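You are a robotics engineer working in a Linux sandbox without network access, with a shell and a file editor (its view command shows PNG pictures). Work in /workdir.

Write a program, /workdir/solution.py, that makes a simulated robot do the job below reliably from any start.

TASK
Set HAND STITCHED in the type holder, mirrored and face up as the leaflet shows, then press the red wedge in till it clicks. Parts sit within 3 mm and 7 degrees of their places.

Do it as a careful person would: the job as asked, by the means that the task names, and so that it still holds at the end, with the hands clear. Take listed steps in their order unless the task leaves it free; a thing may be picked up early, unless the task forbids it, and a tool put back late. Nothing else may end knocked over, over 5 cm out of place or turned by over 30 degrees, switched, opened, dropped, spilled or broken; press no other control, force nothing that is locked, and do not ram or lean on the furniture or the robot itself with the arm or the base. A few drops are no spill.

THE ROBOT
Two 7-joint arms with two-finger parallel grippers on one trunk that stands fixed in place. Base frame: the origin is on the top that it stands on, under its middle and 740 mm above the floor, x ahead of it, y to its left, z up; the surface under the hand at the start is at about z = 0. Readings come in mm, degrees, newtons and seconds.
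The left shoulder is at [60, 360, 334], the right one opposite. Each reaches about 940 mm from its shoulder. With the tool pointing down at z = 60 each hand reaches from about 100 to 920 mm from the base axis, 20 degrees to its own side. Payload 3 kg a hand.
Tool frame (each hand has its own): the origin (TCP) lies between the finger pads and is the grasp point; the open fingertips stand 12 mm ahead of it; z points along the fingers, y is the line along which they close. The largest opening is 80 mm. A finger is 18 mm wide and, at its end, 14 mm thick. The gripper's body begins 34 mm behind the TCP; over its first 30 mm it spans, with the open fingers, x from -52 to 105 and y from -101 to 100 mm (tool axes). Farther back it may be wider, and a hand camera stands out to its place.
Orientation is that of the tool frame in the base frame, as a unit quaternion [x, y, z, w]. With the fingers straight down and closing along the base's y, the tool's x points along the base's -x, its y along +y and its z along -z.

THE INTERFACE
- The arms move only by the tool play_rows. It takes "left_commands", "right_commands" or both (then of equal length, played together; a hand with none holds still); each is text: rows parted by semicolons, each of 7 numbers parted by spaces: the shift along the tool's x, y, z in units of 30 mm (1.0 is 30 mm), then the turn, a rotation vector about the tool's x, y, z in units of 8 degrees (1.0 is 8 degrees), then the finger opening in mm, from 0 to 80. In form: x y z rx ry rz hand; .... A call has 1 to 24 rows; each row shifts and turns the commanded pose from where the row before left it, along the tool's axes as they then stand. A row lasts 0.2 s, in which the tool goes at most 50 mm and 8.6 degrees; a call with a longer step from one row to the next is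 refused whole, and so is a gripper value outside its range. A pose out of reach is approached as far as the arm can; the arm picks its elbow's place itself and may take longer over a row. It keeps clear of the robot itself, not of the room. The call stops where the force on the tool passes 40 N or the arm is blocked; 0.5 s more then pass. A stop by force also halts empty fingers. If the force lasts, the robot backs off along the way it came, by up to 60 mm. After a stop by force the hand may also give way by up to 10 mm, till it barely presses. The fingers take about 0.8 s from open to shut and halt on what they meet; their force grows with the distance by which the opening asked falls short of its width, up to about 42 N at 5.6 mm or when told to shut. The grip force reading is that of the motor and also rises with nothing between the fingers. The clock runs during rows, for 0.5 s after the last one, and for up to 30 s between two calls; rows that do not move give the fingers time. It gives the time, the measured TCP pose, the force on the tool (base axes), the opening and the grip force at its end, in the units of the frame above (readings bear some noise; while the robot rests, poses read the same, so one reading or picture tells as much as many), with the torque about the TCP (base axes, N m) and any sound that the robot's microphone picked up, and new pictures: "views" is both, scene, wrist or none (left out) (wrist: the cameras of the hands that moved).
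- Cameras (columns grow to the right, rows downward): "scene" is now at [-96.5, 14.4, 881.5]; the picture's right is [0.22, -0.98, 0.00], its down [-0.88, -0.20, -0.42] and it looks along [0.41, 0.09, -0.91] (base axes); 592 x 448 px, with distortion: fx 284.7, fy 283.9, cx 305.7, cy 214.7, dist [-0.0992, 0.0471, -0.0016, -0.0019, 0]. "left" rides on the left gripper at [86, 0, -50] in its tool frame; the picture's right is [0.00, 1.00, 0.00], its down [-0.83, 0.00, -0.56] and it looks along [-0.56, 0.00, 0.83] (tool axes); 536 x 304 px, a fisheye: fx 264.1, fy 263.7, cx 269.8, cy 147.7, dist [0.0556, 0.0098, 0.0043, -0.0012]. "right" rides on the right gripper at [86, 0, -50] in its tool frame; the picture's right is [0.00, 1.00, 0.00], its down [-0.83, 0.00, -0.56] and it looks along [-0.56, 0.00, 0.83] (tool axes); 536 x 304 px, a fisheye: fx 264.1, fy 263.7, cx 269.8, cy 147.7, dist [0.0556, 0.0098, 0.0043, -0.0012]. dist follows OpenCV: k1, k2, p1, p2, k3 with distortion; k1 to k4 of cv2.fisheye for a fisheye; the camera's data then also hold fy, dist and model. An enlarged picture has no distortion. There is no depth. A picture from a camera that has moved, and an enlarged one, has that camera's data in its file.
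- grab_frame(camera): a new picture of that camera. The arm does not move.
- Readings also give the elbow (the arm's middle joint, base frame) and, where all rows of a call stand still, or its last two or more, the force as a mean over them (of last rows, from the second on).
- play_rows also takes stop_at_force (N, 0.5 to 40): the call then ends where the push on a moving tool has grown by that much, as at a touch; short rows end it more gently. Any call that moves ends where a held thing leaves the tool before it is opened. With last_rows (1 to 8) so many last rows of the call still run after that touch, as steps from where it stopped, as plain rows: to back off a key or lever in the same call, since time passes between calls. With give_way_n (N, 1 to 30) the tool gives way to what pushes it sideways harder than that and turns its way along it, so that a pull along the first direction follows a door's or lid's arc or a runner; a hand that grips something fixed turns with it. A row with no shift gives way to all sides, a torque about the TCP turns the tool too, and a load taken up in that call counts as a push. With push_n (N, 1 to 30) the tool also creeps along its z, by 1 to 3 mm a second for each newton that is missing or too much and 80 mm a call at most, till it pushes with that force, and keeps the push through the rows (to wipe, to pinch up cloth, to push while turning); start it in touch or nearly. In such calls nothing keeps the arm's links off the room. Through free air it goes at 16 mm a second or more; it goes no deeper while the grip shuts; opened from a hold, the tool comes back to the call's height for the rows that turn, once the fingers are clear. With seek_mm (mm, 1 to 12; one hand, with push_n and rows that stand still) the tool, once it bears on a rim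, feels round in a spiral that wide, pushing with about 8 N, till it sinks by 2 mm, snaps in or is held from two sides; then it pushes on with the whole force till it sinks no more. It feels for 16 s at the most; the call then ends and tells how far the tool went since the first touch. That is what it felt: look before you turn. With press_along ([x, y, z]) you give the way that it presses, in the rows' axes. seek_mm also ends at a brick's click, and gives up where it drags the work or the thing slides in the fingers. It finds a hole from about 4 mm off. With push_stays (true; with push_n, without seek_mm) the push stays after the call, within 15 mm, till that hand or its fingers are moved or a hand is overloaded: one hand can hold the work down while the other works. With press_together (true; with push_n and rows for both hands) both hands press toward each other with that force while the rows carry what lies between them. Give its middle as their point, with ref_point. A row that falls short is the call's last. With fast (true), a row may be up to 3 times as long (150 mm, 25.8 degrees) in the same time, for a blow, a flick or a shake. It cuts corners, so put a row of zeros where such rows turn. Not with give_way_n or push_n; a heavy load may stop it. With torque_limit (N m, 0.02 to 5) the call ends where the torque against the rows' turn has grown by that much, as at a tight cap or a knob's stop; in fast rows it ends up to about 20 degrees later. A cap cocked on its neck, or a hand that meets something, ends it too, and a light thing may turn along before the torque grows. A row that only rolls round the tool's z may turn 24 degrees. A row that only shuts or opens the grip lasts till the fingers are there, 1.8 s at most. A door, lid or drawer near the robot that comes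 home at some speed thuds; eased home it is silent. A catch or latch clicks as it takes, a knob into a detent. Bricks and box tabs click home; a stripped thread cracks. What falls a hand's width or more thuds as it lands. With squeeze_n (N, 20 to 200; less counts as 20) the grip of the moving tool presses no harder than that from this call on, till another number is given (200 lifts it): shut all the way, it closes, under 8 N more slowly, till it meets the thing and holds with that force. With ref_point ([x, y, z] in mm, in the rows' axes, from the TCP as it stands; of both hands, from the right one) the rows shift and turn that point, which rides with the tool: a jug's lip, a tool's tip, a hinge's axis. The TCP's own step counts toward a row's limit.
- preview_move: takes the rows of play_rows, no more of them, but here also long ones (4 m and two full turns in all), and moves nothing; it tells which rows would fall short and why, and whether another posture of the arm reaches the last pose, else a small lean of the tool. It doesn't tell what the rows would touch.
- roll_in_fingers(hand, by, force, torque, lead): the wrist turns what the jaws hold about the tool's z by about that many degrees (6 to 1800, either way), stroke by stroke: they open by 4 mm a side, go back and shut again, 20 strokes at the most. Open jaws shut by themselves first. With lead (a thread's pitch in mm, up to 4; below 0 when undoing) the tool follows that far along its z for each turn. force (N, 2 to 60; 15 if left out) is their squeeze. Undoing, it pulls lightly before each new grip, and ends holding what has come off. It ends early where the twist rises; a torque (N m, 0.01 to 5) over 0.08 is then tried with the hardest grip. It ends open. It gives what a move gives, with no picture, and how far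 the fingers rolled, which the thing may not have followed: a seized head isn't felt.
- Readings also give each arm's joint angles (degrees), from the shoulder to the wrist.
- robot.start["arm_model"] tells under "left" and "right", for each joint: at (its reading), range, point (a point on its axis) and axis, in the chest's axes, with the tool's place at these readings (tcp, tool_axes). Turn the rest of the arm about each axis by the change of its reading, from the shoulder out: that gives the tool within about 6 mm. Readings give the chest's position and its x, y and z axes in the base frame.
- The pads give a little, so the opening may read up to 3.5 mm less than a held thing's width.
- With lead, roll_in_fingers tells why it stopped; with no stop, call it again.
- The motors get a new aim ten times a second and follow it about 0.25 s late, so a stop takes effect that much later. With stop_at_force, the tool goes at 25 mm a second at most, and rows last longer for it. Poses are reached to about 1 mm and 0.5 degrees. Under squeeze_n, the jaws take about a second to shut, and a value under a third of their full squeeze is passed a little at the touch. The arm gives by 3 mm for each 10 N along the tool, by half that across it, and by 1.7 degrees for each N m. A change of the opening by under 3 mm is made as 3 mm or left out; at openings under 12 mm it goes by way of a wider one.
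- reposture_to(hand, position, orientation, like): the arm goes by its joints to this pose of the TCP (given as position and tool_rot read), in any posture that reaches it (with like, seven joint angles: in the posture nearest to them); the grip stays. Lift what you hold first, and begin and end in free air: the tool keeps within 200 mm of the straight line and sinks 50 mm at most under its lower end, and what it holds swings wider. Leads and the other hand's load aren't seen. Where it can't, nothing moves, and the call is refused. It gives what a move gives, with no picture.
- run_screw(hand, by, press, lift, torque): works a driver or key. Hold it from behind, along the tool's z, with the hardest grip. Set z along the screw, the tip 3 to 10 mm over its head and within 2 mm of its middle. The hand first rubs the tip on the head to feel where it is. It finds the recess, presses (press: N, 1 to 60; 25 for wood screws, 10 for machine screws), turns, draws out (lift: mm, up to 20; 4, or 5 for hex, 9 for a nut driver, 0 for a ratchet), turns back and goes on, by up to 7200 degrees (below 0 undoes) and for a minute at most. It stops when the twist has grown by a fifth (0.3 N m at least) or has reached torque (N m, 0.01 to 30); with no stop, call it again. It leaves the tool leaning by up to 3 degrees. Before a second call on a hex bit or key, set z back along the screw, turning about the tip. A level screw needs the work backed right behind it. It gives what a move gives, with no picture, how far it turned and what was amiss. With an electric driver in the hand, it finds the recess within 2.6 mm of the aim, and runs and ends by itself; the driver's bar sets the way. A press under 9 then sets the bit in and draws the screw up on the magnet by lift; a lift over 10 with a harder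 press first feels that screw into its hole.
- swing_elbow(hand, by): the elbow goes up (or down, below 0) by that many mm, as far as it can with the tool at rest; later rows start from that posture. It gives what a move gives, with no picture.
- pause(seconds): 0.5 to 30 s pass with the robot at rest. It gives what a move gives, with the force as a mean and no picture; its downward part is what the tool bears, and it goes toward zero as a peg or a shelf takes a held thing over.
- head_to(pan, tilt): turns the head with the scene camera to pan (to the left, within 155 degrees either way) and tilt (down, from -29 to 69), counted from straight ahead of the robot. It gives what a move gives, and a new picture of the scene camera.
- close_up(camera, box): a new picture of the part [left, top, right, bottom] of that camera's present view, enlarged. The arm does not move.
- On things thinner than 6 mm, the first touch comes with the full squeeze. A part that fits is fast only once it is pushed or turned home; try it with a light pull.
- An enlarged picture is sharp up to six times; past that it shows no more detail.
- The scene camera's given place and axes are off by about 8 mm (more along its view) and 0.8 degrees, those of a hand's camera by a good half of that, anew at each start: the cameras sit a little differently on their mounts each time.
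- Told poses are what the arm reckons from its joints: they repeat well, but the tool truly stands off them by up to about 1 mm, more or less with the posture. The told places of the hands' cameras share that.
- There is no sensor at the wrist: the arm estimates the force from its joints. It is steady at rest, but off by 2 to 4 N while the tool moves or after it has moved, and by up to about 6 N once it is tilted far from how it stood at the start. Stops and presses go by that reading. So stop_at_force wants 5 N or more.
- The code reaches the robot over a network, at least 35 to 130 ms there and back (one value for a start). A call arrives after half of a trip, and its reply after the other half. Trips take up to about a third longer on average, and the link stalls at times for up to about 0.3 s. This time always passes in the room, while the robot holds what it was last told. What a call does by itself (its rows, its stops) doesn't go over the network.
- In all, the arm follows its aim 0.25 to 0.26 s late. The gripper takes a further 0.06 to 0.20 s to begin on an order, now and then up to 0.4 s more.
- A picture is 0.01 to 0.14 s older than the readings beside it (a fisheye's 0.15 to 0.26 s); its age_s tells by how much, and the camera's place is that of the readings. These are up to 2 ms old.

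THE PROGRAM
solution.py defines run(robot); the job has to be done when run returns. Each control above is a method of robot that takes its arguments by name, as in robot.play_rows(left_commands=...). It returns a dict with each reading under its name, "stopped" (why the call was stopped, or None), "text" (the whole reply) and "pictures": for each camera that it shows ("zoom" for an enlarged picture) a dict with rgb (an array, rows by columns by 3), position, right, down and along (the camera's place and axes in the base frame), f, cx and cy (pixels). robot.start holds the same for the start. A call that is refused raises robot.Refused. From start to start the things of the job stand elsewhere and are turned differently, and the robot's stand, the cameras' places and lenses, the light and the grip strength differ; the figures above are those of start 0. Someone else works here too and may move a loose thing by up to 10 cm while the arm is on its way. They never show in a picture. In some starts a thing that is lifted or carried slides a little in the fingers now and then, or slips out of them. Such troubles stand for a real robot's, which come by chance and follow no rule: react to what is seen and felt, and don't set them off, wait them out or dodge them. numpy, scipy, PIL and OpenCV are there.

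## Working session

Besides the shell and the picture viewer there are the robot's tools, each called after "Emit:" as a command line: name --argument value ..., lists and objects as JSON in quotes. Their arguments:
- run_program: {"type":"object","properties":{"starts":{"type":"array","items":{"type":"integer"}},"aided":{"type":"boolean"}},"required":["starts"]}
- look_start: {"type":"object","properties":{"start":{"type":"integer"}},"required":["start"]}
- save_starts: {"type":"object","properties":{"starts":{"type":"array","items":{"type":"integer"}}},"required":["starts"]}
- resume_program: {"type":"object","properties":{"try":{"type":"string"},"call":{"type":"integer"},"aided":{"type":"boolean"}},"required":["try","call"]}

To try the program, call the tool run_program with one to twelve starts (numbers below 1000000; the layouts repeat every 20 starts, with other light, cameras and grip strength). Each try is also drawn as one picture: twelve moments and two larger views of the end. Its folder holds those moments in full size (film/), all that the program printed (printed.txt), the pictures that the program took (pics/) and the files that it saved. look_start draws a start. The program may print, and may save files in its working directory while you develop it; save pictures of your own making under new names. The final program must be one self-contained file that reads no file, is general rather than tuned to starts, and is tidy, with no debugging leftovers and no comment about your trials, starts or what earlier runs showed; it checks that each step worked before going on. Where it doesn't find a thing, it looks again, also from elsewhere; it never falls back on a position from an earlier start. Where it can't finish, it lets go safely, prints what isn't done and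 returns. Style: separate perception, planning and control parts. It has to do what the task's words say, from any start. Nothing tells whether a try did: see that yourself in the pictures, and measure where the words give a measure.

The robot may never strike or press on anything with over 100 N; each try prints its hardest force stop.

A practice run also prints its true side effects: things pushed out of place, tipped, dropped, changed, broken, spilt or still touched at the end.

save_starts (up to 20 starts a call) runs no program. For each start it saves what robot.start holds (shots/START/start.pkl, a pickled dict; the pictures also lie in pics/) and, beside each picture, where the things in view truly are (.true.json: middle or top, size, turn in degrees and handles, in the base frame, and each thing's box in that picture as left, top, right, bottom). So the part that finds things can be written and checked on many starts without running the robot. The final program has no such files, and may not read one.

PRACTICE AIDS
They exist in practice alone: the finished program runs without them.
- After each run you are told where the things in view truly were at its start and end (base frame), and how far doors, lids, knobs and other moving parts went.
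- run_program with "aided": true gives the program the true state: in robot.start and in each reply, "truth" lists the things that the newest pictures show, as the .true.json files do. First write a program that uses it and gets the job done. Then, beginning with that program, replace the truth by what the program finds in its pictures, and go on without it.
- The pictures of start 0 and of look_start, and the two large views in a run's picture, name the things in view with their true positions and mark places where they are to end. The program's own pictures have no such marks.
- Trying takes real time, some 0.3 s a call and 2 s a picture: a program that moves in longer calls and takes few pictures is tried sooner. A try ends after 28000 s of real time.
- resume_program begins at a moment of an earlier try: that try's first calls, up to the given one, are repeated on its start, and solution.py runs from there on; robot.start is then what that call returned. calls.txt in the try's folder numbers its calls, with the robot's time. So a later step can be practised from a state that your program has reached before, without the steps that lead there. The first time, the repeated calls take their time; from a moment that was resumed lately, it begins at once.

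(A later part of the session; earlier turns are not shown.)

```bash
cd /workdir && cat src/60_control.py src/70_job.py; cat build.sh dev/trace.py dev/ld.py
```

```text
# ======================================================================================
# Control
# ======================================================================================


class Trouble(Exception):
    """A step did not go as planned, so the table has to be looked over again."""


class Hand:
    """One arm with its gripper and camera."""

    def __init__(self, robot, name):
        self.robot, self.name = robot, name
        self.model = ArmModel(robot.start, name)
        self.mount = NOMINAL_MOUNT
        self.held = None  # the piece between the fingers, in the tool's frame
        self.heard = ""
        self.read(robot.start)
        self.aim, self.opening = self.tool, 80
        self.lens = View(robot.start["pictures"][name], self.tool, self.opening)

    def read(self, reply):
        axes = Rotation.from_quat(reply[f"{self.name}_tool_rot"]).as_matrix()
        self.tool = pose(reply[f"{self.name}_position"], axes)
        self.joints = np.array(reply[f"{self.name}_joint angles"])
        self.gap = reply[f"{self.name}_finger_gap"]
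        self.force = np.array(reply[f"{self.name}_contact_force"])
        self.heard += str(reply.get("heard") or "")
        return reply

    def move(self, *path, step=45.0, settle=1, **guards):
        """Follows the path; returns why it was stopped, or None."""
        poses = self.model.sweep(self.aim, self.joints[6], path, step)
        poses += (poses[-1:] or [self.aim]) * settle
        for first in range(0, len(poses), 24):
            part = [self.aim] + poses[first:first + 24]
            rows = [(*difference(here, there) / [30, 30, 30, 8, 8, 8], self.opening) for here, there in zip(part, part[1:])]
            text = ";".join(" ".join(f"{number:.5f}" for number in row) for row in rows)
            stopped = self.read(self.robot.play_rows(**{f"{self.name}_commands": text}, **guards))["stopped"]
            self.aim = self.tool if stopped else part[-1]
            if self.held and self.gap < width_in(self.held) - 4.0:
                self.held = None
                raise Trouble("a piece slipped out of the fingers")
            if stopped:
                return stopped
        return None

    def travel(self, *path, step=45.0):
        """Moves through free air, and makes sure that the tool arrives."""
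        for _ in range(3):
            stopped = self.move(*path, step=step)
            if stopped:
                raise Trouble(f"the {self.name} arm was stopped: {stopped}")
            error = difference(self.aim, self.tool)
            if np.abs(error).max() < 1.5:
                self.aim = nudged(self.aim, 0.3 * error)
                return
            self.aim, path = self.tool, path[-1:]
        raise Trouble(f"the {self.name} arm falls short")

    def grip(self, opening):
        """Opens or shuts the fingers and waits for them."""
        self.opening = opening
        self.move(settle=4)

    def park(self):
        """Rises to a resting pose in front of the shoulder, with the elbow up."""
        rest = tool_pose((390.0, self.model.shoulder[1], 540.0), 0.0)
        raised = at_height(self.aim, max(self.aim[2, 3], 330.0 if self.aim[0, 3] > 470.0 else 220.0))
        self.move(raised, upright(raised), rest)
        (easiest,), _ = self.model.solve([rest])
        if np.abs(self.joints - easiest).max() > 35.0 and self.tool[2, 3] > 350.0:
            with suppress(self.robot.Refused):
                self.read(self.robot.reposture_to(hand=self.name, position=rest[:3, 3].tolist(),
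                                                  orientation=[0, 1, 0, 0], like=easiest.tolist()))
        self.aim = self.tool

    def look(self, box=None):
        if box is None:
            picture = self.robot.grab_frame(camera=self.name)["pictures"][self.name]
        else:
            picture = self.robot.close_up(camera=self.name, box=[int(edge) for edge in box])["pictures"]["zoom"]
        axes = np.array([picture["right"], picture["down"], picture["along"]]).T @ CAMERA_AXES.T
        tool = pose(self.tool[:3, 3], Rotation.from_matrix(axes).as_matrix())
        return View(picture, tool, self.gap, self.mount)

    def look_at(self, point, width):
        """A close-up of about that width round a point."""
        whole = self.lens.placed(self.tool, self.mount)
        side = min(width * whole.focal[0] / np.linalg.norm(point - whole.camera[:3, 3]), whole.size[1])
        centre = np.clip(whole.project(point), side / 2, whole.size - side / 2)
        return self.look([*(centre - side / 2), *(centre + side / 2)])


# ======================================================================================
# The job
# ======================================================================================

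HELD_BOX = [205, 174, 335, 304]  # the part of a hand's picture that shows the piece in the fingers
SLOT_BOX = [175, 114, 365, 304]  # and the part that also shows what lies under it
OVERVIEWS = {  # the point that a wide picture is aimed at, and the tool's yaw and lean for it
    "left": (((320, 500, 0), 0, 28), ((300, 295, 0), 0, 28), ((330, 75, 0), -40, 20)),
    "right": (((300, -185, 0), 0, 28), ((330, 35, 0), 40, 20)),
}
ENTRY_GAP = 3.0  # a piece goes into the slot this far from its neighbour, and is then slid up to it


class Typesetter:
    """Does the job with one hand at a time, while the other one rests."""

    def __init__(self, robot):
        self.hands = {name: Hand(robot, name) for name in HANDS}
        self.planner = Planner({name: hand.model for name, hand in self.hands.items()})
        self.busy = None
        self.origin = None  # the held piece as it stood before it was taken up
        self.last_seen = np.array([300.0, 0.0, 0.0])
        self.locked = False

    @property
    def bench(self):
        return self.planner.bench

    def use(self, name):
        if self.busy not in (None, name):
            self.hands[self.busy].park()
        self.busy = name
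        return self.hands[name]

    def go(self, hand, goal):
        opening = round(max(hand.opening, hand.gap))
        try:
            hand.travel(*self.planner.route(hand.name, hand.aim, hand.joints[6], goal, opening, hand.held))
        except Trouble:
            self.planner.failures.append((hand.name, goal))
            raise

    # ---- Looking round ----

    def prepare(self):
        """Rests both hands, and finds how each camera sits on its hand."""
        for hand in self.hands.values():
            hand.park()
        for hand in self.hands.values():
            for yaw in (0.0, 30.0, -30.0):
                hand.travel(looking_at(np.array([300.0, 0.8 * hand.model.shoulder[1], 0.0]), yaw, 25.0, 400.0))
                mount = fit_mount([hand.look(box) for box in FINGER_BOXES])
                if mount is not None:
                    hand.mount = mount
                    break
            hand.park()

    def overview(self, offset):
        """Wide pictures of the table from both hands."""
        views = []
        for name in HANDS:
            hand = self.use(name)
            hand.opening = 80
            hand.park()
            for point, yaw, lean in OVERVIEWS[name]:
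                hand.travel(looking_at(point + offset, yaw, lean, 400.0))
                views.append(hand.look())
        return views

    def look_down(self, point, distance):
        """Brings a camera over a point; returns its hand, or None where no hand can get there."""
        choice = self.planner.view(point, distance, self.busy)
        if choice is None:
            return None
        hand = self.use(choice[0])
        hand.opening = 80
        self.go(hand, choice[1])
        return hand

    def search(self, point, reach):
        """Notes the loose pieces within reach of a point."""
        point = np.array([*point[:2], 20.0])
        hand = self.look_down(point, 260.0)
        if hand:
            view = hand.look_at(point, 2 * reach + 30.0)
            self.bench.note(find_pieces(view, point, reach, self.bench.level_at))

    def read_line(self):
        """Measures the holder and counts the pieces that stand in their places."""
        bench = self.bench
        hand = self.look_down(bench.holder[:3, 3], 300.0)
        if hand is None:
            raise Trouble("the holder is out of reach")
        views = [hand.look_at(apply(bench.holder, [x, 0, 25]), 160.0) for x in (-60, 60)]
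        bench.holder, match = fit_holder(views, bench.holder, 8.0)
        if match < 0.35:
            raise Trouble("the holder is not where it seemed to be")
        count = 0
        while count < len(LINE):
            found = find_set(views[int(line_piece(count).place[0] > 0)], bench.holder, count, count + 1)
            if found is None or found.match < 0.4:
                break
            count += 1
        bench.count = count

    def survey(self):
        """Finds the holder, the trays and all pieces that are still needed."""
        for offset in np.array([(0, 0, 0), (-40, 50, 0), (40, -50, 0)], float):
            views = self.overview(offset)
            holder = spot_holder(views)
            if holder is not None:
                break
        else:
            raise Trouble("the holder is not to be seen")
        trays = spot_trays(views)
        self.planner.bench = Bench(holder, trays, clutter_heights(views, holder, trays))
        self.read_line()
        if self.bench.count < len(LINE):
            for tray in trays:
                self.search(tray[:3, 3], 95.0)
        tiles = grid([200.0, 310.0, 420.0], np.arange(-440.0, 560.0, 110.0), [0.0]).reshape(-1, 3)
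        for tile in [self.last_seen, *sorted(tiles, key=lambda tile: np.linalg.norm(tile - self.last_seen))]:
            if self.bench.missing() and self.bench.level_at(tile) is not None:
                self.search(tile, 75.0)

    # ---- Handling ----

    def lower(self, hand, tool, lead_in, force):
        """Comes straight down to a pose from that far over it; returns how far short it was stopped."""
        if hand.model.lowest_joint(hand.joints)[0] - (hand.tool[2, 3] - tool[2, 3]) < 105.0:
            self.planner.failures.append((hand.name, tool))
            raise Trouble("the arm would come too near the table")
        stopped = hand.move(shift(z=lead_in) @ tool, tool, step=8.0, stop_at_force=force)
        return hand.tool[2, 3] - tool[2, 3] if stopped else 0.0

    def let_go(self, hand):
        """Opens the fingers and rises clear of the piece."""
        width, hand.held = hand.gap, None
        hand.grip(round(width + FINGER_ROOM))
        hand.travel(shift(z=HOVER) @ hand.aim, step=20.0)

    def take(self, carry):
        """Takes the piece up, and returns the hand; returns None if the plan has to be made anew."""
        hand, piece = self.use(carry.hand), carry.piece
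        self.last_seen, hand.opening = piece.place, opening_for(carry.pick, piece)
        grazing = carry.pick[2, 0] < -0.1
        self.go(hand, shift(z=HOVER) @ upright(carry.pick) if grazing else carry.pick @ shift(z=HOVER / carry.pick[2, 2]))
        others = [other.box for other in self.bench.loose + self.bench.row if other is not piece]
        found = find_again(hand.look_at(piece.place, 70.0), piece, others)
        if found is None:
            raise Trouble(f"{name_of(piece.kind)} is not where it was")
        pick, moved = found.pose @ inverse(piece.pose) @ carry.pick, difference(piece.pose, found.pose)
        piece.pose = found.pose
        if np.abs(moved[:3]).max() > 4.0 or np.abs(moved[3:]).max() > 10.0:
            return None
        if grazing:
            hand.travel(shift(z=HOVER) @ pick)
        if self.lower(hand, pick, 25.0, 9.0) > 2.0:
            self.planner.failures.append((hand.name, pick))
            raise Trouble(f"the fingers met something beside {name_of(piece.kind)}")
        hand.grip(0)
        if abs(hand.gap + 0.9 - width_in(in_fingers(pick, piece))) > 1.3:
            self.planner.failures.append((hand.name, pick))
            self.let_go(hand)
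            raise Trouble(f"{name_of(piece.kind)} is not square in the fingers")
        hand.held, self.origin = in_fingers(hand.tool, piece), piece
        self.bench.loose.remove(piece)
        hand.travel(shift(z=32.0) @ hand.aim, step=16.0)
        return hand

    def check_grip(self, hand, view):
        found = fit_held(view, hand.held, 2.0)
        if found.match < 0.3:
            found = fit_held(view, hand.held, 5.0)
        if found.match < 0.3:
            raise Trouble(f"{name_of(found.kind)} has shifted in the fingers")
        hand.held = found

    def put_down(self, hand, goal):
        """Stands the held piece at a pose on the table, feeling for the table."""
        tool = goal.pose @ inverse(hand.held.pose)
        self.go(hand, shift(z=32.0) @ tool)
        self.lower(hand, shift(z=-0.5) @ tool, 20.0, 6.0)
        self.last_seen = goal.place
        self.let_go(hand)

    def insert(self, hand, carry):
        """Sets the held piece into the slot and slides it up to its neighbour."""
        bench, index = self.bench, self.bench.count
        place = line_piece(index)
        wanted = inverse(carry.put) @ bench.holder @ place.pose
        twin = min(hand.held.twins(), key=lambda twin: np.linalg.norm(difference(wanted, twin)[3:]))
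        hand.held = Piece(place.kind, twin)

        def tool_for(x, lift):
            return bench.holder @ shift(x - place.place[0], 0, lift) @ place.pose @ inverse(hand.held.pose)

        for _ in range(3):
            self.go(hand, upright(tool_for(place.place[0] + ENTRY_GAP, 36.0)) @ shift(-8.0))
            self.last_seen = hand.tool[:3, 3]
            view = hand.look(SLOT_BOX)
            self.check_grip(hand, view)
            boxes = [hand.held.carried_by(view.tool).box, *(piece.box for piece in bench.row)]
            holder, match = fit_holder([view], bench.holder, 3.0, boxes)
            neighbour = find_set(view, holder, index - 1, index) if index else place
            if match < 0.3 or neighbour is None:
                raise Trouble("the holder is not where it was")
            slack = neighbour.place[0] - line_piece(index - 1).place[0] if index else 0.0
            bench.holder = holder
            if place.kind == WEDGE:
                entry, lift = place.place[0], 3.0
            else:
                entry, lift = place.place[0] + slack + ENTRY_GAP, 1.2
            if self.lower(hand, tool_for(entry, lift), 26.0, 12.0) < 2.5:
                break
            hand.travel(shift(z=30.0) @ hand.aim, step=16.0)
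        else:
            raise Trouble(f"{name_of(place.kind)} does not go into the slot")
        if place.kind != WEDGE:
            hand.move(tool_for(place.place[0] + min(slack, 0.0) - 0.8, lift), step=1.0, stop_at_force=9.0)
        self.let_go(hand)
        view = hand.look_at(apply(bench.holder, place.place), 90.0)
        found = find_set(view, bench.holder, index, index + 1)
        if found is None or found.match < 0.3:
            raise Trouble(f"{name_of(place.kind)} is not in its place")
        bench.count += 1

    def advance(self):
        """Makes one carry toward setting the next piece."""
        carry = self.planner.next_carry(self.busy)
        if carry is None:
            raise Trouble(f"there is no way to take {name_of(LINE[self.bench.count])}")
        hand = self.take(carry)
        if hand and carry.sets:
            self.insert(hand, carry)
        elif hand:
            goal = hand.held.carried_by(carry.put)
            goal = goal.resting(self.bench.level_at(goal.place))
            self.put_down(hand, goal)
            self.search(goal.place, 30.0)

    def press_wedge(self):
        """Presses on the wedge's knob with shut fingers, harder and harder, until it clicks."""
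        hand, knob = self.hands[self.busy], line_piece(len(LINE) - 1).carried_by(self.bench.holder)
        seated = tool_pose((*knob.place[:2], knob.corners[:, 2].max() + 12.0), heading(hand.aim))
        hand.grip(0)
        self.lower(hand, shift(z=1.0) @ seated, 15.0, 6.0)
        for depth in np.arange(1.0, 11.0):
            if hand.heard or hand.force[2] > 30.0:
                break
            hand.move(shift(z=-depth) @ seated, settle=2)
        self.locked = bool(hand.heard)
        hand.travel(shift(z=HOVER) @ seated, step=20.0)

    def recover(self):
        """Puts back what a hand still holds, and lifts that hand clear."""
        if self.busy:
            hand = self.hands[self.busy]
            with suppress(Trouble):
                hand.travel(at_height(hand.aim, max(hand.aim[2, 3], 75.0)), step=20.0)
                if hand.held:
                    self.put_down(hand, self.origin)

    def work(self):
        """Returns what is not done, or None."""
        self.prepare()
        problem = None
        for _ in range(12):
            try:
                self.survey()
                while self.bench.count < len(LINE):
                    self.advance()
                self.press_wedge()
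                self.read_line()
                return None
            except Trouble as trouble:
                problem = str(trouble)
                self.recover()
        return problem


def name_of(kind):
    return {SPACER: "a spacer", WEDGE: "the wedge", UNREAD: "a type"}.get(kind, f"the type {kind}")


def run(robot):
    setter = Typesetter(robot)
    problem = setter.work()
    setter.hands[setter.busy].park()
    print(f"Not done: {problem}." if problem else "The line is set and the wedge has clicked in.")
#!/bin/sh
cd /workdir; if [ "$1" = final ]; then cat src/*.py > solution.py; else cat src/*.py dev/trace.py $@ > solution.py; fi; python -m py_compile solution.py && wc -l solution.py


# ---------------- dev tracing (not part of the solution) ----------------
import pickle, time as _time, traceback as _tb
np.set_printoptions(precision=1, suppress=True, linewidth=220)
_OUT = open('out.txt', 'w'); _LOG = []; _T = [0.0]; _CALL=[0]; _TRUTH=[None]; _NPIC=[0]
def P(*a): print(f'{_T[0]:6.1f} #{_CALL[0]}', *a, file=_OUT, flush=True)
def _s(x):
    if isinstance(x, Piece): return f"<{x.kind} {x.place} h{heading(x.pose):.1f} z{x.pose[2,:3]*10} m{x.match:.2f}>"
    if isinstance(x, np.ndarray) and x.shape == (4, 4): return f"[{x[:3,3]} h{heading(x):.1f} l{np.degrees(np.arcsin(np.clip(x[2,0],-1,1))):.1f}]"
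    if isinstance(x, View): return f"v{getattr(x,'n','?')}"
    if isinstance(x, Carry): return f"Carry({x.cost:.2f} {x.hand} {_s(x.piece)} {_s(x.pick)} -> {_s(x.put)} {x.sets})"
    if isinstance(x, (list, tuple)): return '(' + ', '.join(map(_s, x)) + ')'
    if isinstance(x, (float, np.floating)): return f"{x:.2f}"
    if isinstance(x, Hand): return x.name
    return str(x)
def _freeze(x):
    if isinstance(x, View): return ('V', x.n, x.tool, x.mount)
    if isinstance(x, Piece): return ('P', x.kind, x.pose.copy(), x.match)
    if isinstance(x, list): return [_freeze(y) for y in x]
    if isinstance(x, tuple): return ('T', [_freeze(y) for y in x])
    if callable(x): return None
    return x
_VIEWS=[]; _DEPTH=[0]
def _wrap(name, show=lambda a: ''):
    f = globals()[name]
    def g(*a):
        _DEPTH[0]+=1; t=_time.process_time()
        try: r = f(*a)
        finally: _DEPTH[0]-=1
        if not _DEPTH[0]:
            _LOG.append((name, [_freeze(x) for x in a], _freeze(r)))
            P('  ', name, _s(a[0]), show(a), '=>', _s(r), f'({_time.process_time()-t:.1f}s)')
        return r
    globals()[name] = g
for _n, _sh in (('fit_mount', lambda a: ''), ('spot_holder', lambda a: ''), ('spot_trays', lambda a: ''), ('fit_holder', lambda a: _s(a[1])), ('find_pieces', lambda a: ''),
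                ('find_again', lambda a: _s(a[1])), ('fit_held', lambda a: _s(a[1])), ('find_set', lambda a: f'{a[2]} nominal {line_piece(a[2]).place[0]:.1f}')):
    _wrap(_n, _sh)
_look = Hand.look
def _l(self, box=None):
    v = _look(self, box); v.n = len(_VIEWS); _VIEWS.append({k: x for k, x in v.__dict__.items()}); _VIEWS[-1]['hand']=self.name; _VIEWS[-1]['truth']=_TRUTH[0]; return v
Hand.look = _l
_move = Hand.move
def _m(self, *path, **k):
    r='exc'
    try: r = _move(self, *path, **k); return r
    finally:
        e = difference(path[-1], self.tool) if path else np.zeros(6)
        P('    move', self.name, _s(path[-1]) if path else '', len(path), k.get('stop_at_force', ''), 'err', e, 'F', self.force, 'gap', self.gap, 'q', np.round(self.joints).astype(int), r or '', self.heard)
Hand.move = _m
_next = Planner.next_carry
def _n(self, *a):
    t=_time.process_time(); r = _next(self, *a); P('PLAN', self.bench.count, _s(r), f'({_time.process_time()-t:.1f}s)'); return r
Planner.next_carry = _n
def _ti(self, *a): Exception.__init__(self, *a); P('TROUBLE', *a)
Trouble.__init__ = _ti
class _Robot:
    def __init__(s, r): s._r = r; s.start = r.start; s.Refused = r.Refused
    def __getattr__(s, n):
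        def f(**k):
            r = getattr(s._r, n)(**k); _T[0] = r.get('t', _T[0]); _CALL[0]+=1; _TRUTH[0]=r.get('truth')
            if n not in('play_rows','close_up','grab_frame'): P('   ', n, r['stopped'])
            return r
        return f
_run = run
def run(robot):
    try: _run(_Robot(robot))
    except BaseException: P(_tb.format_exc()); raise
    finally:
        P('END')
        for v in _VIEWS: v['rgb']=cv2.imencode('.png',v['rgb'])[1]
        pickle.dump((_LOG, _VIEWS), open('log.pkl', 'wb'))
import glob,pickle,sys,time
for f in sorted(glob.glob('/workdir/src/*.py')):
    exec(compile(open(f).read(),f,'exec'))
sys.path.insert(0,'/workdir')
from mont import mont
np.set_printoptions(precision=2,suppress=True,linewidth=200)
def mkview(d):
    v=View.__new__(View); v.__dict__.update(d); return v
def load(path):
    log,T=pickle.load(open(path,'rb'))
    return [(t,h,mkview(d)) for t,h,d in log],T
def bgr(v): return np.ascontiguousarray(v.rgb[...,::-1])
def survey(s): return load(glob.glob(f'/workdir/runs/01[12]_start{s}/log.pkl')[0])
def ortho(v,x0,x1,y0,y1,z,res):
    X,Y=np.meshgrid(np.arange(x1,x0,-res),np.arange(y1,y0,-res),indexing='ij')
    px=v.project(np.stack([X,Y,X*0+z],-1)).astype(np.float32)
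    return cv2.remap(bgr(v),px[...,0],px[...,1],cv2.INTER_CUBIC)
def calibrated(s):
    import os
    f=f'/tmp/cal{s}.pkl'; L,T=survey(s)
    if not os.path.exists(f): pickle.dump({hh:fit_mount([v for tg,h,v in L if tg=='f80' and h==hh]) for hh in HANDS},open(f,'wb'))
    M=pickle.load(open(f,'rb'))
    for tg,h,v in L: v.mount=M[h]
    return L,T
DEBUG=False
def draw(v,pieces,img=None):
    i=bgr(v).copy() if img is None else img
    for p in pieces:
        pts,_=shown_edges(v,p,())
        for x,y in v.project(apply(p.pose,pts)): cv2.circle(i,(int(x*4),int(y*4)),3,(0,255,0),-1,cv2.LINE_AA,2)
        x,y=v.project(p.place); cv2.putText(i,f"{p.kind}{'' if p.upright else ' L' if p.pose[2,2]>-.5 else ' D'} {p.match:.2f}",(int(x)+10,int(y)-25),0,.55,(255,255,0),2)
    return i
```

```bash
cd /workdir; ls dev runs runs/016_start14
```

```text
dev:
base.py
e1.py
e10.py
e2.py
e3.py
e4.py
e5.py
e6.py
e7.py
e8.py
e9.py
fit1.py
ld.py
mk_bench.py
t_cal.py
t_dims.py
t_fing.py
t_fing2.py
t_hold.py
t_hue.py
t_ik.py
t_leaf.py
t_pc.py
t_plan.py
t_tab.py
t_wall.py
t_why.py
trace.py
util.py

runs:
002_start1
003_start0
004_start0
005_start0
006_start0
007_start0
008_start1
008_start12
008_start16
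008_start17
008_start18
008_start29
009_start0
010_start0
011_start20
011_start21
011_start22
011_start23
011_start24
011_start25
011_start26
011_start27
011_start28
011_start29
012_start30
012_start31
012_start32
012_start33
012_start34
012_start35
012_start36
012_start37
012_start38
012_start39
013_start40
013_start48
013_start52
014_start0
015_start0
016_start14

runs/016_start14:
calls.txt
film
film.png
log.pkl
out.txt
pics
printed.txt
solution.py
```

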